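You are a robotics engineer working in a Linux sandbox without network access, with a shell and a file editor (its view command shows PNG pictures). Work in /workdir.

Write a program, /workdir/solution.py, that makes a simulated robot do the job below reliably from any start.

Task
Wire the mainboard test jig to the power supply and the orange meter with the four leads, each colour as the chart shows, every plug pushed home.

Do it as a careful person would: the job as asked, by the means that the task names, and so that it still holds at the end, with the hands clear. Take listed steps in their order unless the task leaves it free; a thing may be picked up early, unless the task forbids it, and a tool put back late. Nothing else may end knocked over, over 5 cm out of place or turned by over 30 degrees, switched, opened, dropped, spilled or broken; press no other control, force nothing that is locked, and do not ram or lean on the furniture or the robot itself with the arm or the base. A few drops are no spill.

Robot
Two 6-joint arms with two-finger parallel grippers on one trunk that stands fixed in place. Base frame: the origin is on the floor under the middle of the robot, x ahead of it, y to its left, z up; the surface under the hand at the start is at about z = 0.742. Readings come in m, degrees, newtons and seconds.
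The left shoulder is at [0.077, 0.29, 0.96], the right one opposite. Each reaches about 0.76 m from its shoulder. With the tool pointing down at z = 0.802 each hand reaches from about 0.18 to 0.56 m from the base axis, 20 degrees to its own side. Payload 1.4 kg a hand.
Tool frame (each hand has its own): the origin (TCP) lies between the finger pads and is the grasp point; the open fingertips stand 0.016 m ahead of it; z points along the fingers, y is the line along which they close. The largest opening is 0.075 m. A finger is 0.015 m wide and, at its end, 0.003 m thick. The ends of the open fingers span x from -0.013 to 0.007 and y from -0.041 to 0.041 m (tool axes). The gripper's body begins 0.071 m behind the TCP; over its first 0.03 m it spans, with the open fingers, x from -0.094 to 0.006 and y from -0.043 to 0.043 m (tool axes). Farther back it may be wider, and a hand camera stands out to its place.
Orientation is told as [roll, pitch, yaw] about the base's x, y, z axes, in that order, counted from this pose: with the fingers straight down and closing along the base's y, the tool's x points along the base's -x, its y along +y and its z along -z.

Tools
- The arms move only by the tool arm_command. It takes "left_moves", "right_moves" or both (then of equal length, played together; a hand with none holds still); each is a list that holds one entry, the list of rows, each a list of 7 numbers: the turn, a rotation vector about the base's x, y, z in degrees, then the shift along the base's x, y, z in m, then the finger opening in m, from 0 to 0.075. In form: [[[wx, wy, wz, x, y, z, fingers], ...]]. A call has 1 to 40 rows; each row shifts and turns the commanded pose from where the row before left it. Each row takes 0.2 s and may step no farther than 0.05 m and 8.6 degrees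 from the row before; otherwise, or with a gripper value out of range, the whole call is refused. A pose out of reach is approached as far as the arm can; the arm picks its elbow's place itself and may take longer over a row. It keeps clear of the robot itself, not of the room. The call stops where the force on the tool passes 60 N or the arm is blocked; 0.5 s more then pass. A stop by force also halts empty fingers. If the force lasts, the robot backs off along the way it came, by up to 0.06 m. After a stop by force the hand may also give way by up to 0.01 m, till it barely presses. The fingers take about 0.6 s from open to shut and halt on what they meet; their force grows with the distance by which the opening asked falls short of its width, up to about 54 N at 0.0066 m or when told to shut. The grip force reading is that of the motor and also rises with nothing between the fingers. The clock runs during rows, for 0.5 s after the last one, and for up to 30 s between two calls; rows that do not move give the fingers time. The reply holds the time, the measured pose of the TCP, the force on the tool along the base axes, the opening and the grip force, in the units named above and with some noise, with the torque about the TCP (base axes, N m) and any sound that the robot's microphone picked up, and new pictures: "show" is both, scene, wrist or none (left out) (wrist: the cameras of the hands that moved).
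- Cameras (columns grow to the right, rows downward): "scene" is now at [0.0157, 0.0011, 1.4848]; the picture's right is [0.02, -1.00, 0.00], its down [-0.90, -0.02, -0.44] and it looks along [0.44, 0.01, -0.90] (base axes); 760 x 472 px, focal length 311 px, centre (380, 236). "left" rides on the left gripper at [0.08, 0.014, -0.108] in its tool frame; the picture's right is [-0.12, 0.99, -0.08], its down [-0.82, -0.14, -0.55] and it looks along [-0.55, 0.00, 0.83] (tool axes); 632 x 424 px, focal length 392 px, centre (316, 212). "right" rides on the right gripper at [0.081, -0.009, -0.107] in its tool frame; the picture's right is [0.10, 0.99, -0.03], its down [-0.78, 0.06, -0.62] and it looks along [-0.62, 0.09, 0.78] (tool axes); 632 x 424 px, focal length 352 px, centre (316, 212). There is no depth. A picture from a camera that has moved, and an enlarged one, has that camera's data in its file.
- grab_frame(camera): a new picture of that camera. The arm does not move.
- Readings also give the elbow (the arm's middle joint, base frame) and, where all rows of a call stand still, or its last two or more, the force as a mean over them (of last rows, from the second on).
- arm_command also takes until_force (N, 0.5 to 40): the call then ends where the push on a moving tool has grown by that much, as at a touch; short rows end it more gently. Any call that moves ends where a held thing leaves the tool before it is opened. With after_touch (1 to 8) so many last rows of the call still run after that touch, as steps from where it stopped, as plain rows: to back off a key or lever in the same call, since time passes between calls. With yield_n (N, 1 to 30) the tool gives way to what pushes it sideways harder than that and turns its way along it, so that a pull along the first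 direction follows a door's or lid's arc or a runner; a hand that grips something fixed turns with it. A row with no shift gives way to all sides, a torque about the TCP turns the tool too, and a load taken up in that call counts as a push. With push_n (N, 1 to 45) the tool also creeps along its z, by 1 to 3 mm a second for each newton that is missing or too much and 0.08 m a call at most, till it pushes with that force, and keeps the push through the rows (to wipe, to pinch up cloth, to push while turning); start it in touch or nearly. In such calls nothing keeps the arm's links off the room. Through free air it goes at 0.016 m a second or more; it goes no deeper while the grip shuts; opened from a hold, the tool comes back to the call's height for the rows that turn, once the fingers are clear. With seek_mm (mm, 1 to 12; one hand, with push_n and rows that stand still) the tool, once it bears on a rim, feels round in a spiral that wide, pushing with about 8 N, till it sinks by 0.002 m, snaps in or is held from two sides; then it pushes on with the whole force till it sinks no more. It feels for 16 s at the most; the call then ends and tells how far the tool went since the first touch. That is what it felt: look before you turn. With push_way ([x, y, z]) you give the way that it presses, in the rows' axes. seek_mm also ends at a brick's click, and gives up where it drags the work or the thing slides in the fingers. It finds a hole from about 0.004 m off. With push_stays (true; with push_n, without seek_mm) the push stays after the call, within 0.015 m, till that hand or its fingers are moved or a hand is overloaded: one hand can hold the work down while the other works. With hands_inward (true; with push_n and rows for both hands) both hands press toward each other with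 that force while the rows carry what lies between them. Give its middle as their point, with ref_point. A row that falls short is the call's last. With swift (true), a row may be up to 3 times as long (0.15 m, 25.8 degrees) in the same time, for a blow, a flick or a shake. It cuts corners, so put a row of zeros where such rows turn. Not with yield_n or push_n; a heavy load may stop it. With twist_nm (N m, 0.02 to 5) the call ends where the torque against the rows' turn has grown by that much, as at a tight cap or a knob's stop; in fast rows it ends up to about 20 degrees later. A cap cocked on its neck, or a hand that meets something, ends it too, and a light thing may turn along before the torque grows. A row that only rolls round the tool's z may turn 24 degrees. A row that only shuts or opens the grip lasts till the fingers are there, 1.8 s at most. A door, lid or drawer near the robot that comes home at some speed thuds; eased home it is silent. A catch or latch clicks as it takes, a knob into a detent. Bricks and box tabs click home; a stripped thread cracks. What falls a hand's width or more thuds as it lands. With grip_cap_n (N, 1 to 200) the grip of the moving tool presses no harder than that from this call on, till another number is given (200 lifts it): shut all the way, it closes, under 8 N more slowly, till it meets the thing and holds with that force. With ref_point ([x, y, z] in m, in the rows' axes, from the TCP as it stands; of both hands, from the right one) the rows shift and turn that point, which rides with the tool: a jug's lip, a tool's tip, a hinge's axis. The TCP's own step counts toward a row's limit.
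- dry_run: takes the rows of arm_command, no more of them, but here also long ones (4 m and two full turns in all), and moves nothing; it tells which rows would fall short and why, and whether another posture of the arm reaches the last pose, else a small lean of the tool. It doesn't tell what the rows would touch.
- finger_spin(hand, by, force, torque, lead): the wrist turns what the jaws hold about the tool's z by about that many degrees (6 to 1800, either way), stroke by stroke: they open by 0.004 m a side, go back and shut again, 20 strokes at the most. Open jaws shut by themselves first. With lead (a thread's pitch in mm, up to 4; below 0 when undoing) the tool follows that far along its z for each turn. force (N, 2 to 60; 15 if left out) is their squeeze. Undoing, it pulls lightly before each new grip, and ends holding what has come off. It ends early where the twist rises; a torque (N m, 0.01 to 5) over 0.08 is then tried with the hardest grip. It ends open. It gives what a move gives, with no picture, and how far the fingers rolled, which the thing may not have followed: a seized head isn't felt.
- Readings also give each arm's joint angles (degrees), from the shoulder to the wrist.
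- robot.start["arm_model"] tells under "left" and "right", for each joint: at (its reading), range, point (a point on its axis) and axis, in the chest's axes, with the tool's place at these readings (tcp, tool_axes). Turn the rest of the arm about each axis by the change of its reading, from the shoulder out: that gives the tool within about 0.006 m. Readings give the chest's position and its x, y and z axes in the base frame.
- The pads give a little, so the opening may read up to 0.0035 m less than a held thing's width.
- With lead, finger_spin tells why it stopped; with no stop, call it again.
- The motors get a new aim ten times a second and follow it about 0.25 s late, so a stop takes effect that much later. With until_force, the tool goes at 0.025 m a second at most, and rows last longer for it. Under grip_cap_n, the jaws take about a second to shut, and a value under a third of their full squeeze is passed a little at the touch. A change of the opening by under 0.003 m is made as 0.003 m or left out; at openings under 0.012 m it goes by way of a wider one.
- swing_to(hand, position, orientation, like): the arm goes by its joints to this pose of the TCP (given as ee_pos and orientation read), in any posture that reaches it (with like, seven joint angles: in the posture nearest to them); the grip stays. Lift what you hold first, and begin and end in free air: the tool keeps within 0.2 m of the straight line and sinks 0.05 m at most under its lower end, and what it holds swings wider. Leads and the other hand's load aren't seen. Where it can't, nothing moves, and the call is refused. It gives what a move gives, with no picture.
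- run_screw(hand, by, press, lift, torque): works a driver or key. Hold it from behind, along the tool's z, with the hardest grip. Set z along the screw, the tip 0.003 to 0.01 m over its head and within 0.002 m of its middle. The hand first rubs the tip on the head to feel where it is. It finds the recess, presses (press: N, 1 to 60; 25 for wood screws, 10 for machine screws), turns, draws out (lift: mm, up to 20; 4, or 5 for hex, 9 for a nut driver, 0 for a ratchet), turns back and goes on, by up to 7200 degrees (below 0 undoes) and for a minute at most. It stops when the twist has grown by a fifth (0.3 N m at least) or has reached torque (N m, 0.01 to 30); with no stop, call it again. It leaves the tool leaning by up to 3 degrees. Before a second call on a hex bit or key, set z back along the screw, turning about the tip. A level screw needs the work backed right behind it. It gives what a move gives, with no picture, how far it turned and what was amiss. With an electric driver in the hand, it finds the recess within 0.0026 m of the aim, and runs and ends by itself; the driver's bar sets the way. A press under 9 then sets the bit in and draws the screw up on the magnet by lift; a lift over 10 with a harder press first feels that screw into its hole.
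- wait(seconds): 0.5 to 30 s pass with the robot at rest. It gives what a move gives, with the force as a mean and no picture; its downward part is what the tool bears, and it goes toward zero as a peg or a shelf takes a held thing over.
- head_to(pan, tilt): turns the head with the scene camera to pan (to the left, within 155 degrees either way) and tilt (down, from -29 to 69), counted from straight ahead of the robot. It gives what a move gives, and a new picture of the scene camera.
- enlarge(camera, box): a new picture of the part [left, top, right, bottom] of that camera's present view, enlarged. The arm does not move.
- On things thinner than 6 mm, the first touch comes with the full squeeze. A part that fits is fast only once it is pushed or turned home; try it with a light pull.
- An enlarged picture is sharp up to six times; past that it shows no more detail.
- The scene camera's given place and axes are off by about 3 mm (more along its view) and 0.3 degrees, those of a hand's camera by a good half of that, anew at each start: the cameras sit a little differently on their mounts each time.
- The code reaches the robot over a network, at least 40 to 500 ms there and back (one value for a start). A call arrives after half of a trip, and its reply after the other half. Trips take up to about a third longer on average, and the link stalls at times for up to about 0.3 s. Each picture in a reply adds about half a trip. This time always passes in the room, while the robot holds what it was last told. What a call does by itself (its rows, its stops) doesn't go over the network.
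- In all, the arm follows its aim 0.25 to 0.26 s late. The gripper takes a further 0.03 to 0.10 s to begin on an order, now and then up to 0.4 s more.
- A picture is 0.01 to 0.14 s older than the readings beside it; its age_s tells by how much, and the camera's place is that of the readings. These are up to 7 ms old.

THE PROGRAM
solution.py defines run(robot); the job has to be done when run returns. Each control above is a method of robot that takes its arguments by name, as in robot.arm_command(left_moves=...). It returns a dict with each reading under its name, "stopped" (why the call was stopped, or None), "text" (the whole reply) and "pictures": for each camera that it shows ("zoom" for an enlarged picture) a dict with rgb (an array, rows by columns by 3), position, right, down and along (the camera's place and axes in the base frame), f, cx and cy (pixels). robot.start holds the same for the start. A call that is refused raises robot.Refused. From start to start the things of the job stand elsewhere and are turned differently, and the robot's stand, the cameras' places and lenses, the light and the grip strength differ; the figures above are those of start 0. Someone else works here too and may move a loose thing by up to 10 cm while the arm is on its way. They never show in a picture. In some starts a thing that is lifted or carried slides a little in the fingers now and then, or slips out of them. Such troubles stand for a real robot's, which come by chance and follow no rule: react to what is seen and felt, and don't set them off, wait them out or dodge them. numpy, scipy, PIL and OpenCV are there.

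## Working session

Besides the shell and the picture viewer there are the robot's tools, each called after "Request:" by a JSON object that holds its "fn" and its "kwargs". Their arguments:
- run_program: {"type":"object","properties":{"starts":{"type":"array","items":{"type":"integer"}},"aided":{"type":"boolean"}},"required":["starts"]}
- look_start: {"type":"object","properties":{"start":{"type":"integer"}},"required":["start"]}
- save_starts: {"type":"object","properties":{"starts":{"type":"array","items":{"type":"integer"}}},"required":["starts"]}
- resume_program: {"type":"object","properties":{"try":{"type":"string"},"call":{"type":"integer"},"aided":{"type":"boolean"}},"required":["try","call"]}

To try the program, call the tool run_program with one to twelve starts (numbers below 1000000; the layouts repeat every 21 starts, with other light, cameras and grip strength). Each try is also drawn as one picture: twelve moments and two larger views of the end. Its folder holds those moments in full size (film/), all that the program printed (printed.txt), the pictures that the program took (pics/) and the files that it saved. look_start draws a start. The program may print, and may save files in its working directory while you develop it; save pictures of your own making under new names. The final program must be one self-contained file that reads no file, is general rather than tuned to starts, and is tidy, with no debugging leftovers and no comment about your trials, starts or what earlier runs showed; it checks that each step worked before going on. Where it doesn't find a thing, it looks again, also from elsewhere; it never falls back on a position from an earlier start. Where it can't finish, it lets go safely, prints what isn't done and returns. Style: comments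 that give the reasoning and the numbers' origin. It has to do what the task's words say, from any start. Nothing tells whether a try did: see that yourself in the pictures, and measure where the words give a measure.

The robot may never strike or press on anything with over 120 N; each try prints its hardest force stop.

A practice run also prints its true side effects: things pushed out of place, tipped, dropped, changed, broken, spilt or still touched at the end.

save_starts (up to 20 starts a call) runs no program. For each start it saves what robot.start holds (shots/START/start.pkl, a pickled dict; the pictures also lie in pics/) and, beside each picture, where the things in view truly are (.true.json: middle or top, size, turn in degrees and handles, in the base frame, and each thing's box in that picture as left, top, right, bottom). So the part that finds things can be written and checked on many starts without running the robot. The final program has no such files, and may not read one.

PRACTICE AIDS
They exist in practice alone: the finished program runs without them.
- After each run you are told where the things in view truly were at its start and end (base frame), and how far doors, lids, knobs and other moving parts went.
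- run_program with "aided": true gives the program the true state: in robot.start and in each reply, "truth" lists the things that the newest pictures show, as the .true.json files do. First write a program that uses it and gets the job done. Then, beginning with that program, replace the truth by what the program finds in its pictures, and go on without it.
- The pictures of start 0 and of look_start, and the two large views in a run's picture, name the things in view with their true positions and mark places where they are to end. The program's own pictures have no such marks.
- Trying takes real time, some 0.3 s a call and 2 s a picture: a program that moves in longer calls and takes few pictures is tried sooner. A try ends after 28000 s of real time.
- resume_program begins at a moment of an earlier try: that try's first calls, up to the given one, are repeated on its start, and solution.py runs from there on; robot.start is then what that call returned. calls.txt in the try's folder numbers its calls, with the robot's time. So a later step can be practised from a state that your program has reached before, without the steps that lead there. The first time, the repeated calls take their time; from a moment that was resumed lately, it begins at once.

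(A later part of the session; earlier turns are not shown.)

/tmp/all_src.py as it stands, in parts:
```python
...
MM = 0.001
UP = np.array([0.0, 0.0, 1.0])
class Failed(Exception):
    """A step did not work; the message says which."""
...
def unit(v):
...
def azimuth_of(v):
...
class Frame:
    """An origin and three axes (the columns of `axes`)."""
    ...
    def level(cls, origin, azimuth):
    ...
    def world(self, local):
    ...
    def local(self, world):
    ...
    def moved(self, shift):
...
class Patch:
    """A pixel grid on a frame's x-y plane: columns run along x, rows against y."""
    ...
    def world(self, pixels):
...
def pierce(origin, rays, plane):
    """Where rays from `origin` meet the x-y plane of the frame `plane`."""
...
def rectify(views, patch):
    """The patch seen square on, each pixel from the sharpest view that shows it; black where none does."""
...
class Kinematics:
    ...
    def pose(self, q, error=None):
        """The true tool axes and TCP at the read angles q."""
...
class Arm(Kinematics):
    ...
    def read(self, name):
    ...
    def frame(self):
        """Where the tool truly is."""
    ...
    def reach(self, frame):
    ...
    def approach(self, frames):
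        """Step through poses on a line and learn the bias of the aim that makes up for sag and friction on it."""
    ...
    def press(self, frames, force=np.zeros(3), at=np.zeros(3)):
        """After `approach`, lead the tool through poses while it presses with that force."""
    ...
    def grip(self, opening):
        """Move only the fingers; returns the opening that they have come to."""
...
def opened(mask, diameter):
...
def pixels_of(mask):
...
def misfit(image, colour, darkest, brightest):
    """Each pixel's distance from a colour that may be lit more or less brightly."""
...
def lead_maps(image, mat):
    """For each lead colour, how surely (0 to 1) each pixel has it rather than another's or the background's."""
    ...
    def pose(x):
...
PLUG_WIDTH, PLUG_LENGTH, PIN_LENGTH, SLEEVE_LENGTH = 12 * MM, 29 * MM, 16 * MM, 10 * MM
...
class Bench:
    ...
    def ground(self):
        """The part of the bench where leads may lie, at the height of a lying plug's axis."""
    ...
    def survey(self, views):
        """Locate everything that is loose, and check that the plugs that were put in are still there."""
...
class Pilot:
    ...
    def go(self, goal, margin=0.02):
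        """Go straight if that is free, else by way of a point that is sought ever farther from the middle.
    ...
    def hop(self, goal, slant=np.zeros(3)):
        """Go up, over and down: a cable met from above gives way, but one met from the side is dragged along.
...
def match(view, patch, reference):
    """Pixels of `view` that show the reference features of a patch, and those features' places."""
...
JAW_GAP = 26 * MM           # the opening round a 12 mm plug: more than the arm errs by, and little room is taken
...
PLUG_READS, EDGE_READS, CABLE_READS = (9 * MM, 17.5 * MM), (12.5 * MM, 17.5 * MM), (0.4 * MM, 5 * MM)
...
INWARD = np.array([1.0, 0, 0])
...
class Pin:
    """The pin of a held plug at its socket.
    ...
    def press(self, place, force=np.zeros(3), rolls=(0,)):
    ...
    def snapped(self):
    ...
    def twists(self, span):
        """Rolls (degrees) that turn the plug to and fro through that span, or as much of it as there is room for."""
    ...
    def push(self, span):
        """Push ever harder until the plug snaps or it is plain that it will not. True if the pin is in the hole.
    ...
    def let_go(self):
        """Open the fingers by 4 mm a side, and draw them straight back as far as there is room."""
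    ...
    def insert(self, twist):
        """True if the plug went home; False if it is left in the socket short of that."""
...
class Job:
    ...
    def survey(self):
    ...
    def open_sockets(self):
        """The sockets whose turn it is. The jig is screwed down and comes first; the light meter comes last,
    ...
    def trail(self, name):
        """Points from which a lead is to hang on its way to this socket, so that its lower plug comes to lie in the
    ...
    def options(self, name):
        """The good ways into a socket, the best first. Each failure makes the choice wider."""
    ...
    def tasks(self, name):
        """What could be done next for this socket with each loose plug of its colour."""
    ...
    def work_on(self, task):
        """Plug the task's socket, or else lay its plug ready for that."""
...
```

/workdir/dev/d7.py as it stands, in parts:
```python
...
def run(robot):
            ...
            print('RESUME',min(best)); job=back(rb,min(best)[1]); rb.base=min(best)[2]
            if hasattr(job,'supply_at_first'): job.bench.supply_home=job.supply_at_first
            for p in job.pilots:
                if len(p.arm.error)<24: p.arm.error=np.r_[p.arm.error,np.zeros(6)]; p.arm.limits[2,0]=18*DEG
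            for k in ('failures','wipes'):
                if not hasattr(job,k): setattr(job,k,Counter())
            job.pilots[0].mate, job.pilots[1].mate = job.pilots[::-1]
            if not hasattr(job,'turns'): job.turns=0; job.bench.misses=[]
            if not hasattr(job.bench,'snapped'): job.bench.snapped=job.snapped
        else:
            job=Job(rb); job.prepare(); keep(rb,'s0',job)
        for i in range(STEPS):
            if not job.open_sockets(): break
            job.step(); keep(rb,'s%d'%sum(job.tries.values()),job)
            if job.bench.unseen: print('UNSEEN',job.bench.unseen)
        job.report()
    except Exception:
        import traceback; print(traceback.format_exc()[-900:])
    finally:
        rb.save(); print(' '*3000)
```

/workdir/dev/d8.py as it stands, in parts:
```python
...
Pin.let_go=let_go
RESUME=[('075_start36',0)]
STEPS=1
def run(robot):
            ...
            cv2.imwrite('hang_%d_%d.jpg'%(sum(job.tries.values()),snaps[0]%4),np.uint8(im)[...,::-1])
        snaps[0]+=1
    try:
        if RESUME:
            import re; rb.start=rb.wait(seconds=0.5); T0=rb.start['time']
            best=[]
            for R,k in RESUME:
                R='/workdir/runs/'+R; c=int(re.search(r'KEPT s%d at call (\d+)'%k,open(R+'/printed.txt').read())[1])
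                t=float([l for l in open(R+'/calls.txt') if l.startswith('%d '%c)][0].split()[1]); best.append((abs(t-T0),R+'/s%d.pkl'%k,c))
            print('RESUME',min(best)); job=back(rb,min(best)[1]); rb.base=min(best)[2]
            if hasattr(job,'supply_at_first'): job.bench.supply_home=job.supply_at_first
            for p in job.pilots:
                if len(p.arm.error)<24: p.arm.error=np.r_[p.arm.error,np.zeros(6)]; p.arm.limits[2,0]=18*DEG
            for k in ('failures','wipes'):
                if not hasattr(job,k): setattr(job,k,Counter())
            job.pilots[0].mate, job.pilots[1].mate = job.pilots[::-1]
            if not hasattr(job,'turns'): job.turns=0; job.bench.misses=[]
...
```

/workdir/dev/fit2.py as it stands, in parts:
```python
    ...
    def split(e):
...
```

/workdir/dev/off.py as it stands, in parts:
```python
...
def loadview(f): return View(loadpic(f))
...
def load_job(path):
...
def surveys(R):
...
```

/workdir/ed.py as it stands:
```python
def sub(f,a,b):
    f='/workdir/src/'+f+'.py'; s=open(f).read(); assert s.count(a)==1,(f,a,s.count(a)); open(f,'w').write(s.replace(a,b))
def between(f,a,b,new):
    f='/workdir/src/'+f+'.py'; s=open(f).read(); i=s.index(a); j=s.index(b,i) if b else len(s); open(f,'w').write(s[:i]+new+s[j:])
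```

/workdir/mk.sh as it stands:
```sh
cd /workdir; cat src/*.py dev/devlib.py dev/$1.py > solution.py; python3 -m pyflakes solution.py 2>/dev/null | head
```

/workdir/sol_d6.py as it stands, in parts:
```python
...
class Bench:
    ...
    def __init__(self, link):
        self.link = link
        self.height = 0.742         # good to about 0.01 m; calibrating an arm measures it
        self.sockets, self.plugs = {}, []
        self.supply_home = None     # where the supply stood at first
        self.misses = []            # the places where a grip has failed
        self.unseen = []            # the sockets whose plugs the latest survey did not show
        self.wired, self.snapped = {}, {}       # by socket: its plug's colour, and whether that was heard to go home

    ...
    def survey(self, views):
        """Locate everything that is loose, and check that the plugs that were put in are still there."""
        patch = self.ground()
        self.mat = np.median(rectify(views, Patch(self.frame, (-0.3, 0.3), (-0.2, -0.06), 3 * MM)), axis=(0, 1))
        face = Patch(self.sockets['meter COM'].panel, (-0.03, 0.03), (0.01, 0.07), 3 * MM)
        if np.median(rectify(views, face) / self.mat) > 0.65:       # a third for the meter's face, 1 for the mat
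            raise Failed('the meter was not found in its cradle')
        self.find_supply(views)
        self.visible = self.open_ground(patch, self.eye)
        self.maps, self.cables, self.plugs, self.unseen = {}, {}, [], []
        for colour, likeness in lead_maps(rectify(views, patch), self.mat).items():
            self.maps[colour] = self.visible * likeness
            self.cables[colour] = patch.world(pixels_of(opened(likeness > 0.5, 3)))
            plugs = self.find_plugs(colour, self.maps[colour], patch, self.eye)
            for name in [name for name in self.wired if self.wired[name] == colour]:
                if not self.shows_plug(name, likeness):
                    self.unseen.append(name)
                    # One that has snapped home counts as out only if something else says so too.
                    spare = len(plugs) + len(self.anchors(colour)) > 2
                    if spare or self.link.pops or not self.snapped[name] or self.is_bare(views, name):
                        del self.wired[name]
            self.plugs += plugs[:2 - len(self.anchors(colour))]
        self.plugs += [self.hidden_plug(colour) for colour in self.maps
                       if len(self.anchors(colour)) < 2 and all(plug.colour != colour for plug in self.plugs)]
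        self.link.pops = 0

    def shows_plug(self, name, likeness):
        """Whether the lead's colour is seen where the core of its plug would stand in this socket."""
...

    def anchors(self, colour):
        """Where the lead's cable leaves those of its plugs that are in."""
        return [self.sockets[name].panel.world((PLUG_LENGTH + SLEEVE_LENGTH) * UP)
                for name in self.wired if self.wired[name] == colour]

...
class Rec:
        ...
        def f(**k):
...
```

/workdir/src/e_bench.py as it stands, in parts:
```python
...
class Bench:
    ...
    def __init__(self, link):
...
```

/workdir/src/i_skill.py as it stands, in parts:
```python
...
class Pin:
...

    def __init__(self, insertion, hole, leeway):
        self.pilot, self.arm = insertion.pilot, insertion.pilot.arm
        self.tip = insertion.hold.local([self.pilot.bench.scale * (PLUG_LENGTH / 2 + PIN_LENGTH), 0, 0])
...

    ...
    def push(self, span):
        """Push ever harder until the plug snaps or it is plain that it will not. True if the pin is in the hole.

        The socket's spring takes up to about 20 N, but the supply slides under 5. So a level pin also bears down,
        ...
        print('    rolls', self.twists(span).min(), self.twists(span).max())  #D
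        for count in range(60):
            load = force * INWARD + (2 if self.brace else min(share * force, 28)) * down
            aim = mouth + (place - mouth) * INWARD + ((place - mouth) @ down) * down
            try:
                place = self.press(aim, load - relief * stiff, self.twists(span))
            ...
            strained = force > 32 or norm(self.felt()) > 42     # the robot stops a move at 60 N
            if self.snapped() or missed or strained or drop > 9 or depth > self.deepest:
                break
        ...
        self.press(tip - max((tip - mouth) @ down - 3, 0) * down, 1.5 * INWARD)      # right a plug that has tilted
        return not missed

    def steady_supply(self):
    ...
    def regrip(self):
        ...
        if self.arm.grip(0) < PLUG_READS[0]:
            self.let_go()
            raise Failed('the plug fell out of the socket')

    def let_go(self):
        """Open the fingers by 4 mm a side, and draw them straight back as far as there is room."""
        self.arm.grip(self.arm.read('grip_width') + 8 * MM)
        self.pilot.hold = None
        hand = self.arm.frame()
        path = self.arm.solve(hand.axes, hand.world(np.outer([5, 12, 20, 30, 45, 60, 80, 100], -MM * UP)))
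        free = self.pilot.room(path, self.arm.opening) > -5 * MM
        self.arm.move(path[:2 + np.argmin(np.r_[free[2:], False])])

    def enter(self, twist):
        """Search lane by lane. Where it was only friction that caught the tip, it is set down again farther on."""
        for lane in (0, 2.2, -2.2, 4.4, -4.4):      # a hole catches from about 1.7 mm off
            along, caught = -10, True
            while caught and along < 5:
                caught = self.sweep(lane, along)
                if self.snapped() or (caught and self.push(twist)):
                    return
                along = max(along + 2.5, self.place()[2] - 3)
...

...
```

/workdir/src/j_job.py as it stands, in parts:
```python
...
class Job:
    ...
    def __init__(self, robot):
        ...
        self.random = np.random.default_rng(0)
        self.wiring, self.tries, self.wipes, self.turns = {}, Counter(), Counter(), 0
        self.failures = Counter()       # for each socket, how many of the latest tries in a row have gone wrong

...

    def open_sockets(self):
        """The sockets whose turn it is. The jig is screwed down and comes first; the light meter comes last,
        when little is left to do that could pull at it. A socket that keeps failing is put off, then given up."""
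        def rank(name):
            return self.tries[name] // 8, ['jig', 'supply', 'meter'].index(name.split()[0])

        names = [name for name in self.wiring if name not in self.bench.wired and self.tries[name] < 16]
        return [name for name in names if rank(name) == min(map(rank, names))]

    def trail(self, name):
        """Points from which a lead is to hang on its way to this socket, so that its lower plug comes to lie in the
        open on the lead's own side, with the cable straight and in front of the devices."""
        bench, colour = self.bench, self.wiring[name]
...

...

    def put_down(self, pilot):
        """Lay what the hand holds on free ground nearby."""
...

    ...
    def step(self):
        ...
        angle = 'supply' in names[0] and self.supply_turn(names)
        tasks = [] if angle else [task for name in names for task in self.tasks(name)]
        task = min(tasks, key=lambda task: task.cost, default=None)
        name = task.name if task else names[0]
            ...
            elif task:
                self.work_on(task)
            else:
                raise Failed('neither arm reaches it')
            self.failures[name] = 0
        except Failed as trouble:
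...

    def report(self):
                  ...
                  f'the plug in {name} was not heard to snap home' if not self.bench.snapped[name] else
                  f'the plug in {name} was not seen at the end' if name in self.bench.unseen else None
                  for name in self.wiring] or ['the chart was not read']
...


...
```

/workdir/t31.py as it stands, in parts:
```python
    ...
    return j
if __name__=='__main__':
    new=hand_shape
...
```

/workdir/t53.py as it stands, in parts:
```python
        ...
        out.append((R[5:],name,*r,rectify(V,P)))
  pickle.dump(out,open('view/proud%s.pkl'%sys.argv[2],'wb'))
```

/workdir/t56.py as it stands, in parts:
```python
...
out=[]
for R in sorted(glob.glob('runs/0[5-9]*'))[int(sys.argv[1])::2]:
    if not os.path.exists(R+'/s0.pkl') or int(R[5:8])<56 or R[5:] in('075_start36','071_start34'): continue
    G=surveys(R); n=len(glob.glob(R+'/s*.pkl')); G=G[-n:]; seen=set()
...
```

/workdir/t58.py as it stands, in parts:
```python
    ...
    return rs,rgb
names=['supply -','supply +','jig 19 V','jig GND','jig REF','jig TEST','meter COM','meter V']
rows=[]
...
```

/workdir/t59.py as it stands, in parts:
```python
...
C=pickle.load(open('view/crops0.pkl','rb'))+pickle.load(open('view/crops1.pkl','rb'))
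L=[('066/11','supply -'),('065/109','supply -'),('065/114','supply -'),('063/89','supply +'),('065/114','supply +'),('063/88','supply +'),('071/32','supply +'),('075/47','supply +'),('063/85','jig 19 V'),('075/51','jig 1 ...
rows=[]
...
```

View /workdir/view/a.png

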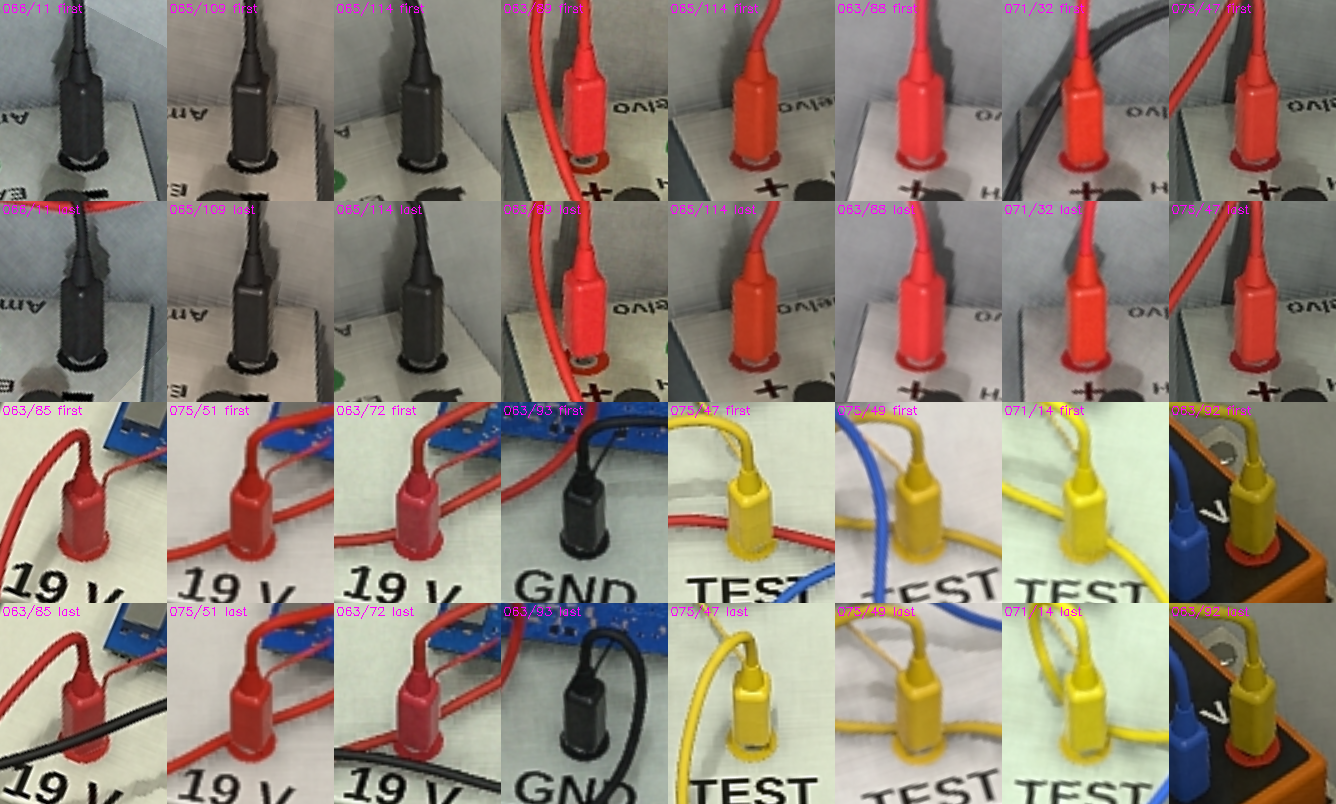

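```bash
cd /workdir && cp -r src old/src_080 && cat > e1.py <<'E'
import sys; sys.path.insert(0,'/workdir')
from ed import *
sub('i_skill','''        """Push ever harder until the plug snaps or it is plain that it will not. True if the pin is in the hole.
''','''        """Push ever harder until the plug is home or it is plain that it will not go. True if the pin is in the hole.
''')
sub('i_skill','''        for count in range(60):
            load = force * INWARD''','''        for count in range(60):
            last = self.snapped()       # it snaps 1.5 mm short of home, and 3 N more take it the rest of the way
            force += 3 * last
            load = force * INWARD''')
sub('i_skill','''            if self.snapped() or missed or strained or drop > 9''','''            if last or missed or strained or drop > 9''')
sub('i_skill','''        return not missed
''','''        return self.snapped() or not missed
''')
sub('i_skill','''                if self.snapped() or (caught and self.push(twist)):''','''                if (caught or self.snapped()) and self.push(twist):''')
sub('i_skill','''        self.let_go()
        return self.snapped()
''','''        self.let_go()
        return self.snapped()

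    def reseat(self):
        """Take hold of an upright plug that is in its socket, and push it home again."""
        place = (PIN_LENGTH / MM - 3, 0, 3)     # 3 mm farther between the fingers, in case they fall short
        grasp = self.pose(place)
        way = [grasp.moved(-back * MM * grasp.axes[:, 2]) for back in (45, 32, 22, 14, 8, 4, 0)]
        self.arm.opening = JAW_GAP
        self.pilot.hop(self.arm.reach(way[0]))
        self.arm.approach(way[1:])
        try:
            if self.arm.grip(0) < PLUG_READS[0]:
                raise Failed('the fingers missed its plug')
            print('  reseat', self.arm.read('grip_width'), self.place().round(1))  #D
            for force in (10, 17, 24, 1.5):     # the stiffest socket takes about 20 N
                self.press(self.place(), force * INWARD, self.twists(14))
        finally:
            self.let_go()
''')
sub('e_bench','''        self.unseen = []            # the sockets whose plugs the latest survey did not show
''','''        self.unseen, self.proud = [], []        # the sockets whose plugs did not show, or stood out, when last surveyed
''')
sub('e_bench','''        self.link.pops = 0

''','''        self.proud = [name for name in self.wired if 'supply' not in name and self.stands_out(views, name)]
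        self.link.pops = 0

''')
sub('e_bench','''    def anchors(self, colour):''','''    def stands_out(self, views, name):
        """Whether the socket's metal bush shows at the foot of an upright plug, as it does from 2 mm short of home.

        A cable that is drawn along a plug's foot can work it up that far."""
        panel = self.sockets[name].panel
        facing = Frame.level(panel.origin, azimuth_of(self.eye - panel.origin))
        others = np.vstack([points for colour, points in self.cables.items() if colour != self.wired[name]])
        hidden = np.any(np.all(np.abs(facing.local(pierce(self.eye, others - self.eye, panel))) < [7 * MM, 4 * MM, 1], 1))
        strip = Patch(facing, (-8 * MM, self.scale * 4 * MM), (-2 * MM, 2 * MM), 0.25 * MM)
        colours = rectify(views, strip).mean(0) / self.mat
        change = misfit(colours, np.median(colours, axis=0), 0.7, 1.4)[-16:].max()
        self.dbg = hidden, change  #D
        return not hidden and change > 0.25
''' + '''
    def anchors(self, colour):''')
E
python3 e1.py
cat > t60.py <<'E'
s=open('t31.py').read(); exec(s[:s.index("if __name__")])
out=[]
for R in sorted(glob.glob('runs/0[5-9]*'))[int(sys.argv[2])::2]:
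    if not os.path.exists(R+'/s0.pkl') or int(R[5:8])<int(sys.argv[1]) or R[5:] in('075_start36','071_start34'): continue
    G=surveys(R); n=len(glob.glob(R+'/s*.pkl'))
    try: b=load_job(R+'/s%d.pkl'%(n-1)).bench
    except Exception: continue
    V=[loadview(f) for f in G[-1]]
    if not hasattr(b,'cables'):
        P=b.ground(); b.cables={c:P.world(pixels_of(opened(l>0.5,3))) for c,l in lead_maps(rectify(V,P),b.mat).items()}
    for name in sorted(b.wired):
        if 'supply' in name: continue
        b.stands_out(V,name)
        panel=b.sockets[name].panel; eye=V[0].frame.origin
        mid=panel.world(0.012*UP); ray=unit(eye-mid); across=unit(np.cross(panel.axes[:,2],ray))
        P=Patch(Frame(mid,np.transpose([across,np.cross(ray,across),ray])),(-0.018,0.018),(-0.02,0.02),0.3*MM)
        out.append((R[5:].replace('_start','/'),name,*b.dbg,rectify(V,P)))
pickle.dump(out,open('view/proud%s.pkl'%sys.argv[2],'wb'))
E
cat > t61.py <<'E'
import pickle,numpy as np,cv2
C=pickle.load(open('view/proud0.pkl','rb'))+pickle.load(open('view/proud1.pkl','rb'))
print(len(C),sum(c[2] for c in C))
L=sorted([c for c in C if not c[2]],key=lambda c:-c[3])[:40]+sorted([c for c in C if c[2]],key=lambda c:c[3])[:30]
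ims=[]
for c in L:
    im=c[4].copy(); cv2.putText(im,'%s %.2f'%(c[0],c[3]),(2,12),0,0.4,(255,0,255),1); ims.append(im)
ims+=[0*ims[0]]*(-len(ims)%10)
cv2.imwrite('view/a.png',np.vstack([np.hstack(ims[i:i+10]) for i in range(0,len(ims),10)])[...,::-1])
E
(python3 t60.py 56 0 & python3 t60.py 56 1; wait); python3 t61.py
```

```text
342 132
```

View /workdir/view/a.png

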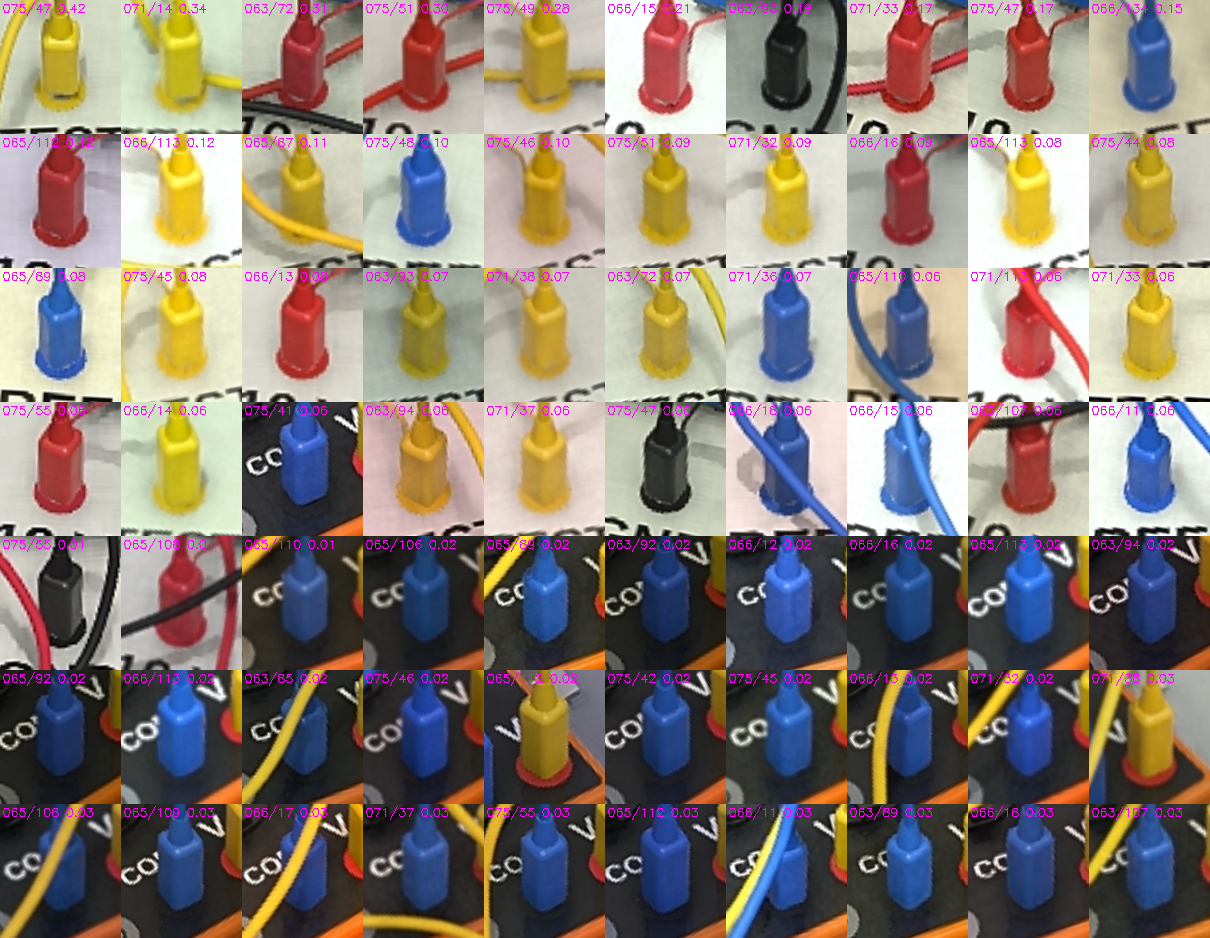

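```bash
cd /workdir && cat > e2.py <<'E'
import sys; sys.path.insert(0,'/workdir')
from ed import *
between('e_bench','    def stands_out(self','    def anchors(self','''    def stands_out(self, views, name):
        """Whether a jig socket's metal bush shows between its collar and its plug, as from 2 mm short of home.

        A cable that is drawn along the plug's foot can work it up that far. Nothing is told where one hides it."""
        panel = self.sockets[name].panel
        facing = Frame.level(panel.origin, azimuth_of(self.eye - panel.origin))
        others = np.vstack([points for colour, points in self.cables.items() if colour != self.wired[name]])
        places = facing.local(pierce(self.eye, others - self.eye, panel))[:, :2]
        if np.any(np.all(np.abs(places) < [7 * MM, 4 * MM], axis=1)):
            return False
        strip = Patch(facing, (-8 * MM, self.scale * 4 * MM), (-2 * MM, 2 * MM), 0.25 * MM)
        colours = rectify(views, strip).mean(0) / self.mat
        # The last 4 mm of a plug that is home differ by 0.12 at most from the rest of it.
        return misfit(colours[-16:], np.median(colours, axis=0), 0.7, 1.4).max() > 0.2

''')
sub('e_bench',"if 'supply' not in name and self.stands_out","if 'jig' in name and self.stands_out")
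sub('j_job','''        self.wiring, self.tries, self.wipes, self.turns = {}, Counter(), Counter(), 0
''','''        self.wiring, self.tries, self.wipes, self.reseats, self.turns = {}, Counter(), Counter(), Counter(), 0
''')
between('j_job','    def open_sockets(self','    def trail(self','''    def open_sockets(self):
        """The sockets whose turn it is. The jig is screwed down and comes first; the light meter comes last,
        when little is left to do that could pull at it. A socket that keeps failing is put off, then given up.
        Plugs that stand out are pushed in again once the cables have come to rest."""
        def rank(name):
            return name in self.bench.proud, self.tries[name] // 8, ['jig', 'supply', 'meter'].index(name.split()[0])

        names = [name for name in self.wiring if name not in self.bench.wired and self.tries[name] < 16]
        names += [name for name in self.bench.proud if self.reseats[name] < 3]
        return [name for name in names if rank(name) == min(map(rank, names))]

''')
sub('j_job','''    def put_down(self, pilot):''','''    def reseat(self, name):
        """Push home a plug that stands out. Meanwhile it is not to count as an obstacle."""
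        colour = self.bench.wired.pop(name)
        self.reseats[name] += 1
        try:
            for insertion in self.options(name)[:self.reseats[name]][-1:]:      # another way each time
                print('reseat', name, insertion.pilot.arm.side, round(insertion.cost, 1), insertion.hold.axes[0].round(2))  #D
                Pin(insertion, self.bench.sockets[name].panel.origin).reseat()
        finally:
            self.bench.wired[name] = colour

    def put_down(self, pilot):''')
sub('j_job','''        tasks = [] if angle else [task for name in names for task in self.tasks(name)]
''','''        tasks = [task for name in names if not angle and name not in self.bench.proud for task in self.tasks(name)]
''')
sub('j_job','''                self.work_on(task)
            else:''','''                self.work_on(task)
            elif name in self.bench.proud:
                self.reseat(name)
            else:''')
sub('j_job','''                  f'the plug in {name} was not seen''','''                  f'the plug in {name} stands out' if name in self.bench.proud else
                  f'the plug in {name} was not seen''')
sub('i_skill','def __init__(self, insertion, hole, leeway):','def __init__(self, insertion, hole, leeway=0):')
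E
python3 e2.py && cat ed.py && sed -n '/def stands_out/,/def follow/p' src/e_bench.py | tail -12
python3 - <<'E'
s=open('/workdir/dev/d7.py').read().split('\n')
s[0]="RESUME=[('075_start47',10),('075_start49',13),('075_start51',None)]"
open('/workdir/dev/d7.py','w').write('\n'.join(s))
E
for r in 075_start47 075_start49 075_start51; do grep KEPT runs/$r/printed.txt | tail -1; done
```

```text
def sub(f,a,b):
    f='/workdir/src/'+f+'.py'; s=open(f).read(); assert s.count(a)==1,(f,a,s.count(a)); open(f,'w').write(s.replace(a,b))
def between(f,a,b,new):
    f='/workdir/src/'+f+'.py'; s=open(f).read(); i=s.index(a); j=s.index(b,i) if b else len(s); open(f,'w').write(s[:i]+new+s[j:])
            return False
        strip = Patch(facing, (-8 * MM, self.scale * 4 * MM), (-2 * MM, 2 * MM), 0.25 * MM)
        colours = rectify(views, strip).mean(0) / self.mat
        # The last 4 mm of a plug that is home differ by 0.12 at most from the rest of it.
        return misfit(colours[-16:], np.median(colours, axis=0), 0.7, 1.4).max() > 0.2

    def anchors(self, colour):
        """Where the lead's cable leaves those of its plugs that are in."""
        return [self.sockets[name].panel.world((PLUG_LENGTH + SLEEVE_LENGTH) * UP)
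                for name in self.wired if self.wired[name] == colour]

    def follow(self, colour, start, end=None):
KEPT s10 at call 741 t 0 cpu 121
KEPT s13 at call 1150 t 0 cpu 146
KEPT s11 at call 888 t 0 cpu 132
```

```bash
cd /workdir && python3 - <<'E'
s=open('/workdir/dev/d7.py').read()
s=s.replace("('075_start51',None)","('075_start51',11)").replace("STEPS=2","STEPS=3")
s=s.replace("job.bench.snapped=job.snapped\n","job.bench.snapped=job.snapped\n            if not hasattr(job,'reseats'): job.reseats=Counter(); job.survey(); print('PROUD',job.bench.proud)\n")
s=s.replace("            if job.bench.unseen:","            if job.bench.proud: print('PROUD',job.bench.proud)\n            if job.bench.unseen:")
open('/workdir/dev/d7.py','w').write(s)
s=open('/workdir/dev/d6.py').read()
s=s.replace("            if job.bench.unseen:","            if job.bench.proud: print('PROUD',job.bench.proud)\n            if job.bench.unseen:")
open('/workdir/dev/d6.py','w').write(s)
E
bash mk.sh d7
```

```text
(no output)
```

Request:
{"fn": "resume_program", "kwargs": {"try": "075_start47", "call": 741}}

```text
start 47: the program ran to its end; ended at 1314 s after 31 calls; force stops 0; side effects: none; picture: runs/081_start47/film.png
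truly, at the start (base frame, m): red patch lead middle [0.396, 0.058, 0.75]; red banana plug middle [0.407, 0.291, 0.751], turned 3.0 degrees; red banana plug middle [0.399, -0.17, 0.755], turned 15.0 degrees; yellow patch lead middle [0.399, -0.018, 0.75]; yellow banana plug middle [0.391, 0.208, 0.751], turned 17.0 degrees; yellow banana plug middle [0.404, -0.25, 0.751], turned 2.0 degrees; black patch lead middle [0.387, 0.133, 0.749]; black banana plug middle [0.34, 0.364, 0.751], turned 10.0 degrees; black banana plug middle [0.435, -0.097, 0.751], turned 12.0 degrees; blue patch lead middle [0.401, -0.094, 0.75]; blue banana plug middle [0.372, 0.136, 0.751], turned 0.0 degrees; blue banana plug middle [0.441, -0.323, 0.751], turned 1.0 degrees; small power supply middle [0.536, 0.316, 0.806], turned -73.0 degrees; orange meter middle [0.537, -0.217, 0.763], turned -92.0 degrees
truly, at the end (base frame, m): red patch lead middle [0.424, 0.254, 0.775]; red banana plug middle [0.507, 0.171, 0.781], turned -137.0 degrees; red banana plug middle [0.478, 0.263, 0.777], turned 107.0 degrees; yellow patch lead middle [0.46, -0.093, 0.794]; yellow banana plug middle [0.485, -0.241, 0.785], turned 116.0 degrees; yellow banana plug middle [0.5, -0.024, 0.78], turned -6.0 degrees; black patch lead middle [0.427, 0.169, 0.773]; black banana plug middle [0.505, 0.116, 0.781], turned 70.0 degrees; black banana plug middle [0.459, 0.328, 0.777], turned 107.0 degrees; blue patch lead middle [0.56, -0.088, 0.813]; blue banana plug middle [0.486, -0.216, 0.784], turned 19.0 degrees; blue banana plug middle [0.502, 0.032, 0.78], turned 56.0 degrees
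truly, parts that move: door lever turns from 0 (shut) to 40 (open) degrees: -0 at the start, -0 to -0 on the way, -0 at the end
```

```bash
cd /workdir && cut -c1-200 runs/081_start47/printed.txt | grep -v '^ *$'
```

```text
RESUME (1.2000000000000455, '/workdir/runs/075_start47/s10.pkl', 741)
PROUD ['jig TEST']
reseat jig TEST left 0.2 [0.87 0.   0.48]
  reseat 0.0146 [11.5  1.   3.5]
    press [11.5  1.   3.5] 10 0 [19.5  0.5 -0.1] [-11.   1.   2.]
    press [19.5  0.5 -0.1] 17 0 [28.6 -0.5 -5.3] [-23.  -1.  -5.]
  [761] heard None stopped stopped in row 6 (left hand): the arm was blocked; the commanded pose is now the measured one
["left hand out of reach, approached as far as the arm can: row 1 (row 1: the arm can't take that pose from this posture; short by 0.0 m and 4.0 degrees)"]
jig TEST: stopped in row 6 (left hand): the arm was blocked; the commanded pose is now the measured one.
KEPT s11 at call 772 t 0 cpu 6
All eight plugs are home.
```

Request:
{"fn": "resume_program", "kwargs": {"try": "075_start49", "call": 1150}}

```text
start 49: the program ran to its end; ended at 2218 s after 54 calls; force stops 0; side effects: none; picture: runs/082_start49/film.png
truly, at the start (base frame, m): red patch lead middle [0.459, -0.018, 0.747]; red banana plug middle [0.48, 0.219, 0.749], turned -5.0 degrees; red banana plug middle [0.442, -0.255, 0.749], turned -4.0 degrees; yellow patch lead middle [0.438, -0.152, 0.749]; yellow banana plug middle [0.499, 0.065, 0.75], turned -37.0 degrees; yellow banana plug middle [0.434, -0.383, 0.749], turned 5.0 degrees; black patch lead middle [0.323, 0.025, 0.746]; black banana plug middle [0.416, 0.215, 0.749], turned -62.0 degrees; black banana plug middle [0.362, -0.198, 0.749], turned 15.0 degrees; blue patch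 lead middle [0.296, -0.243, 0.746]; blue banana plug middle [0.409, -0.045, 0.749], turned -61.0 degrees; blue banana plug middle [0.247, -0.465, 0.749], turned 9.0 degrees; small power supply middle [0.628, 0.147, 0.808], turned -76.0 degrees; orange meter middle [0.548, -0.388, 0.762], turned -98.0 degrees
truly, at the end (base frame, m): red patch lead middle [0.488, -0.007, 0.778]; red banana plug middle [0.558, 0.009, 0.78], turned 67.0 degrees; red banana plug middle [0.564, 0.094, 0.777], turned 104.0 degrees; yellow patch lead middle [0.498, -0.264, 0.787]; yellow banana plug middle [0.49, -0.408, 0.785], turned -80.0 degrees; yellow banana plug middle [0.528, -0.199, 0.782], turned -46.0 degrees; black patch lead middle [0.485, 0.008, 0.774]; black banana plug middle [0.549, -0.05, 0.78], turned 62.0 degrees; black banana plug middle [0.546, 0.163, 0.777], turned 100.0 degrees; blue patch lead middle [0.553, -0.28, 0.8]; blue banana plug middle [0.537, -0.139, 0.781], turned 37.0 degrees; blue banana plug middle [0.494, -0.381, 0.786], turned -103.0 degrees; door lever middle [0.254, 0.599, 1.024], turned to -0.0 degrees (shut 0.0, open 40.0)
truly, parts that move: door lever turns from 0 (shut) to 40 (open) degrees: -0 at the start, -0 to -0 on the way, -0 at the end
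```

```bash
cd /workdir && cut -c1-200 runs/082_start49/printed.txt | grep -v '^ *$'; cat > crop.py <<'E'
s=open('t31.py').read(); exec(s[:s.index("if __name__")])
names=['supply -','supply +','jig 19 V','jig GND','jig REF','jig TEST','meter COM','meter V']
rows=[]
for R in sys.argv[1:]:
    R=R.rstrip('/')
    G=surveys(R); f=sorted(glob.glob(R+'/s*.pkl'),key=lambda f:int(f.split('/s')[-1][:-4]))[-1]
    b=load_job(f).bench; V=[loadview(f) for f in G[-1]]; row=[]
    for name in names:
        panel=b.sockets[name].panel; eye=V[0].frame.origin
        mid=panel.world(0.012*UP); ray=unit(eye-mid); across=unit(np.cross(panel.axes[:,2],ray))
        P=Patch(Frame(mid,np.transpose([across,np.cross(ray,across),ray])),(-0.022,0.022),(-0.02,0.014),0.3*MM)
        row.append(rectify(V,P))
    row=np.hstack(row); cv2.putText(row,R[5:],(2,12),0,0.45,(255,0,255),1); rows.append(row)
cv2.imwrite('view/b.png',np.vstack(rows)[...,::-1])
E
python3 crop.py runs/081_start47 runs/082_start49
```

```text
RESUME (1.599999999999909, '/workdir/runs/075_start49/s13.pkl', 1150)
PROUD ['jig TEST']
reseat jig TEST left 0.2 [0.87 0.   0.48]
  reseat 0.0158 [13.4 -1.   4. ]
    press [13.4 -1.   4. ] 10 0 [21.5  0.4  0.5] [-18.  -1.  -7.]
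    press [21.5  0.4  0.5] 17 0 [35.3  0.4 -5.5] [-27.  -1. -11.]
  [1170] heard None stopped stopped in row 5 (left hand): the arm was blocked; the commanded pose is now the measured one
jig TEST: stopped in row 5 (left hand): the arm was blocked; the commanded pose is now the measured one.
KEPT s14 at call 1181 t 0 cpu 7
PROUD ['jig TEST']
reseat jig TEST right 0.5 [0.87 0.   0.48]
  reseat 0.0153 [12.1  0.4  3.8]
    press [12.1  0.4  3.8] 10 0 [16.7  1.7 -0.5] [-10.  -0.   0.]
    press [16.7  1.7 -0.5] 17 0 [22.4  2.1 -4.3] [-21.  -0.  -6.]
  [1193] heard None stopped stopped in row 7 (right hand): the arm was blocked; the commanded pose is now the measured one
jig TEST: stopped in row 7 (right hand): the arm was blocked; the commanded pose is now the measured one.
KEPT s15 at call 1204 t 0 cpu 10
All eight plugs are home.
```

View /workdir/view/b.png

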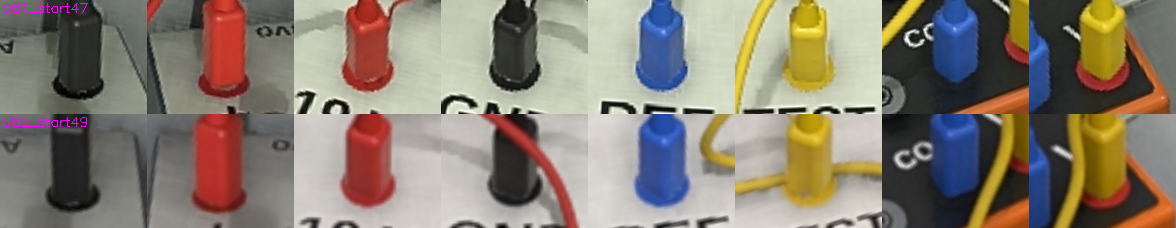

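```bash
cd /workdir && python3 - <<'E'
import glob,re
n=0
for R in sorted(glob.glob('runs/07[15]*')):
    L=open(R+'/printed.txt').read().split('\n'); head=''; buf=[]
    for l in L:
        if re.match(r'(jig|meter|supply).*\(\'',l): head=l; buf=[]
        if 'rolls' in l: buf=[]
        buf.append(l)
        if l.startswith('KEPT') and head and not head.startswith('supply'):
            F=[float(m[1]) for x in buf for m in [re.search(r'\] ([\d.]+) [\d.]+ \[',x)] if m]
            if F and max(F)>16 and n<7: print(R,head); print('\n'.join(x[:150] for x in buf[:-1])); n+=1
            head=''
E
grep -h "blocked" runs/07[15]*/printed.txt | cut -c1-140 | sort | uniq -c
```

```text
runs/071_start113 jig 19 V red [-0.22 -0.09] ('left', 0.0, array([-0.64,  0.  ,  0.77]))
    rolls -8.0 6.0
    press [3.9 0.4 0.2] 5 0 [ 6.9  0.5 -0.7] [-5. -2. -4.]
    press [6.9 0.4 0.2] 5.3 0 [ 9.6  0.5 -1.2] [-4. -3. -2.]
    press [9.6 0.4 0.2] 5.3 0 [11.   0.2 -1.2] [-7. -1. -4.]
    press [11.   0.4  0.2] 5.9 0 [12.   0.4 -1.1] [-9.  0. -4.]
    press [12.   0.4  0.2] 6.9 0 [12.7  0.4 -1.1] [-8. -2. -4.]
    press [12.7  0.4  0.2] 8.2 0 [13.6  0.2 -1.1] [-11.  -1.  -7.]
    press [13.6  0.4  0.2] 9.8 0 [14.4  0.5 -0.9] [-14.  -1.  -6.]
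    press [14.4  0.4  0.2] 11.9 0 [15.4  0.4 -1.4] [-16.  -1.  -6.]
    press [15.4  0.4  0.2] 14.1 0 [16.8  0.9 -1.2] [-18.  -2.  -7.]
  [300] heard snap stopped None
    press [16.8  0.4  0.2] 16.5 0 [19.7  0.6 -1.6] [-20.  -2.  -6.]
    press [15.9  0.6  2.9] 1.5 0 [16.   0.4  0.7] [-4. -1. -6.]
runs/071_start113 jig GND black [ 0.18 -0.11] ('left', 0.0, array([-0.64,  0.  ,  0.77]))
    rolls -8.0 6.0
    press [3.7 0.2 0.2] 5 0 [ 6.1  0.7 -1.2] [-6. -2. -4.]
    press [6.1 0.2 0.2] 5.6 0 [ 7.4  0.6 -1. ] [-8. -2. -6.]
    press [7.4 0.2 0.2] 6.4 0 [11.   0.5 -1.4] [-7. -3. -4.]
    press [11.   0.2  0.2] 6.1 0 [11.8  0.5 -1.1] [-8. -3. -7.]
    press [11.8  0.2  0.2] 7.1 0 [12.4  0.4 -1.3] [-11.  -2.  -8.]
    press [12.4  0.2  0.2] 8.6 0 [13.1  0.2 -1.5] [-13.  -1.  -7.]
    press [13.1  0.2  0.2] 10.5 0 [14.   0.4 -1.4] [-14.  -3.  -7.]
    press [14.   0.2  0.2] 12.6 0 [14.7  0.5 -1.4] [-18.  -2.  -7.]
    press [14.7  0.2  0.2] 15.5 0 [16.   0.9 -1.3] [-21.  -1.  -8.]
  [414] heard snap stopped None
    press [16.   0.2  0.2] 18.2 0 [20.   1.1 -1.8] [-22.  -2.  -6.]
    press [15.8  1.1  3.1] 1.5 0 [15.7  0.4  0.6] [-5. -2. -8.]
runs/071_start113 meter V yellow [ 0.29 -0.13] ('right', 0.0, array([-0.64,  0.  ,  0.77]))
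    rolls -4.0 8.0
    press [4.8 0.3 0.2] 5 0 [ 8.1  0.2 -1.8] [-5. -4. -2.]
    press [8.1 0.3 0.2] 5.2 0 [ 8.7  0.3 -1.8] [-8. -5. -2.]
    press [8.7 0.3 0.2] 6.2 0 [12.4  0.4 -1.8] [-7. -3. -1.]
    press [12.4  0.3  0.2] 5.9 0 [13.3  0.5 -1.4] [-8. -5. -3.]
    press [13.3  0.3  0.2] 6.8 0 [14.3  0.8 -1.2] [-10.  -5.  -3.]
    press [14.3  0.3  0.2] 8 0 [15.4  1.3 -1.1] [-12.   4.  -4.]
    press [15.4  0.3  0.2] 9.3 0 [16.   1.  -1.5] [-13.  -4.  -4.]
    press [16.   0.3  0.2] 11.4 0 [17.5  1.9 -1.6] [-15.  -3.  -4.]
    press [17.5  0.3  0.2] 13.1 0 [18.6  2.6 -1.7] [-18.   3.  -6.]
    press [18.6  0.3  0.2] 15.4 0 [20.6  3.1 -2. ] [-20.  -1.  -5.]
  [778] heard snap stopped None
    press [20.6  0.3  0.2] 17.1 0 [25.2  4.2 -1.9] [-20.  -1.  -4.]
    press [21.3  4.2  2.7] 1.5 0 [17.7  1.1  0.8] [-7. -5. -5.]
runs/071_start33 jig 19 V red [-0.21 -0.08] ('left', 0.0, array([0.87, 0.  , 0.48]))
    rolls -8.0 6.0
    press [ 4.9 -1.3 -1.7] 5 0 [ 7.4  0.2 -3.2] [1. 1. 8.]
    press [ 7.4 -1.3 -1.7] 6.1 0 [ 9.4  0.4 -3.1] [-7. -1. -0.]
    press [ 9.4 -1.3 -1.7] 6.6 0 [11.5  0.  -3.3] [-8.  0.  0.]
    press [11.5 -1.3 -1.7] 7.1 0 [12.5  0.3 -3.1] [-8. -0. -2.]
    press [12.5 -1.3 -1.7] 8.2 0 [13.7 -0.2 -3.7] [-11.  -1.  -2.]
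    press [13.7 -1.3 -1.7] 9.7 0 [15.9  0.2 -5. ] [-11.  -1.   0.]
    press [15.9 -1.3 -1.7] 10.6 0 [18.   0.4 -4.9] [-17.  -1.  -8.]
    press [18.  -1.3 -1.7] 11.5 0 [18.9  0.1 -5. ] [-19.  -0.  -9.]
    press [18.9 -1.3 -1.7] 13.7 0 [20.5  0.3 -5.6] [-22.  -1.  -8.]
  [226] heard snap stopped None
    press [20.5 -1.3 -1.7] 16.3 0 [24.9  0.2 -8.1] [-25.  -1.  -8.]
    press [18.1  0.2 -4.3] 1.5 0 [14.7  0.9 -1.5] [-1. -1.  1.]
runs/071_start35 meter COM blue [ 0.26 -0.1 ] ('right', 0.8, array([-0.64,  0.  ,  0.77]))
    rolls -4.0 4.0
    press [2.3 4.4 1.4] 5 0 [6.  3.3 0.5] [-4. -6.  0.]
    press [6.  4.4 1.4] 5 0 [8.5 3.5 0.6] [-4. -2. -1.]
    press [8.5 4.4 1.4] 5 0 [9.4 3.5 0.9] [-7. -6.  0.]
    press [9.4 4.4 1.4] 5.8 0 [10.1  3.3  0.5] [-7.  3. -1.]
    press [10.1  4.4  1.4] 7 0 [10.5  3.5  0.7] [-10.  -5.  -1.]
    press [10.5  4.4  1.4] 8.6 0 [11.4  4.2  0.9] [-12.  -5.  -1.]
    press [11.4  4.4  1.4] 10.3 0 [12.6  5.1  1. ] [-15.  -3.  -1.]
    press [12.6  4.4  1.4] 12.1 0 [13.8  4.9  0.7] [-16.  -4.  -1.]
    press [13.8  4.4  1.4] 14.1 0 [15.1  5.5  0.8] [-19.  -3.  -1.]
    press [15.1  4.4  1.4] 16.5 0 [18.   7.5  0.9] [-21.  -2.  -4.]
    press [18.   4.4  1.4] 16.7 0 [19.2  7.7  1.5] [-22.  -3.  -2.]
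  [706] heard snap stopped None
    press [19.2  4.4  1.4] 19 0 [23.1  7.9  1.2] [-23.  -3.  -3.]
    press [18.7  7.9  6.3] 1.5 0 [14.7  3.6  5.1] [-5.  4. -4.]
runs/075_start41 jig TEST yellow [-0.09 -0.1 ] ('right', 0.2, array([-0.64,  0.  ,  0.77]))
    rolls -8.0 6.0
    press [ 6.  -0.4 -1.1] 5 0 [ 7.3 -0.3 -1.5] [-8. -5. -3.]
    press [ 7.3 -0.4 -1.1] 6.2 0 [ 8.3 -0.5 -1.6] [-10.  -5.  -3.]
    press [ 8.3 -0.4 -1.1] 7.3 0 [12.7 -0.7 -2. ] [-8. -3. -2.]
    press [12.7 -0.4 -1.1] 6.8 0 [13.3 -0.6 -1.5] [-11.  -3.  -3.]
    press [13.3 -0.4 -1.1] 8 0 [14.  -0.9 -1.9] [-13.  -4.  -3.]
    press [14.  -0.4 -1.1] 9.6 0 [14.8 -1.  -1.7] [-14.  -3.  -3.]
    press [14.8 -0.4 -1.1] 11.6 0 [15.5 -1.7 -1.4] [-17.  -2.  -5.]
    press [15.5 -0.4 -1.1] 14.3 0 [16.7 -1.9 -1.7] [-21.  -3.  -5.]
    press [16.7 -0.4 -1.1] 17 0 [19.2 -2.5 -1.8] [-23.  -1.  -5.]
  [407] heard snap stopped None
    press [19.2 -0.4 -1.1] 18 0 [21.9 -3.3 -1.5] [-25.  -1.  -7.]
    press [17.8 -3.3  3.4] 1.5 0 [16.1 -0.5  0.3] [-4.  0. -6.]
runs/075_start42 jig REF blue [ 0.32 -0.15] ('right', 0.0, array([0.87, 0.  , 0.48]))
    rolls -8.0 6.0
    press [ 5.  -0.5 -2.3] 5 0 [ 6.  -0.6 -2.7] [-2. -0.  3.]
    press [ 6.  -0.5 -2.3] 6.2 0 [ 7.2 -0.3 -3.2] [-6. -1. -1.]
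    press [ 7.2 -0.5 -2.3] 7.4 0 [ 9.1 -0.1 -3.7] [-1.  0.  7.]
    press [ 9.1 -0.5 -2.3] 8.2 0 [11.8 -0.3 -3.8] [-4. -1.  3.]
    press [11.8 -0.5 -2.3] 8.4 0 [12.7 -1.  -3.7] [-8. -0.  1.]
    press [12.7 -0.5 -2.3] 9.7 0 [14.7 -1.7 -4.7] [-12.  -0.  -1.]
    press [14.7 -0.5 -2.3] 10.7 0 [16.5 -2.8 -4.7] [-20.  -0. -10.]
    press [16.5 -0.5 -2.3] 11.2 0.7 [17.3 -2.8 -4.7] [-20.  -1.  -9.]
    press [17.3 -0.5 -2.3] 14 0.5 [19.3 -2.8 -5.7] [-24.  -0.  -7.]
  [218] heard snap stopped None
    press [19.3 -0.5 -2.3] 16.6 0.3 [23.4 -2.7 -6.9] [-22.  -0.  -5.]
    press [16.3 -2.7 -3. ] 1.5 0 [15.9 -2.  -0.9] [ 0.  1. -1.]
      1   [505] heard None stopped stopped in row 5 (left hand): the arm was blocked; the commanded pose is now the measured one
      1   [632] heard None stopped stopped in row 2 (left hand): the arm was blocked (hand on something outside); the commanded pose is now the meas
      1 Easing off: stopped in row 5 (left hand): the arm was blocked; the commanded pose is now the measured one.
      1 supply +: stopped in row 2 (left hand): the arm was blocked (hand on something outside); the commanded pose is now the measured one.
```

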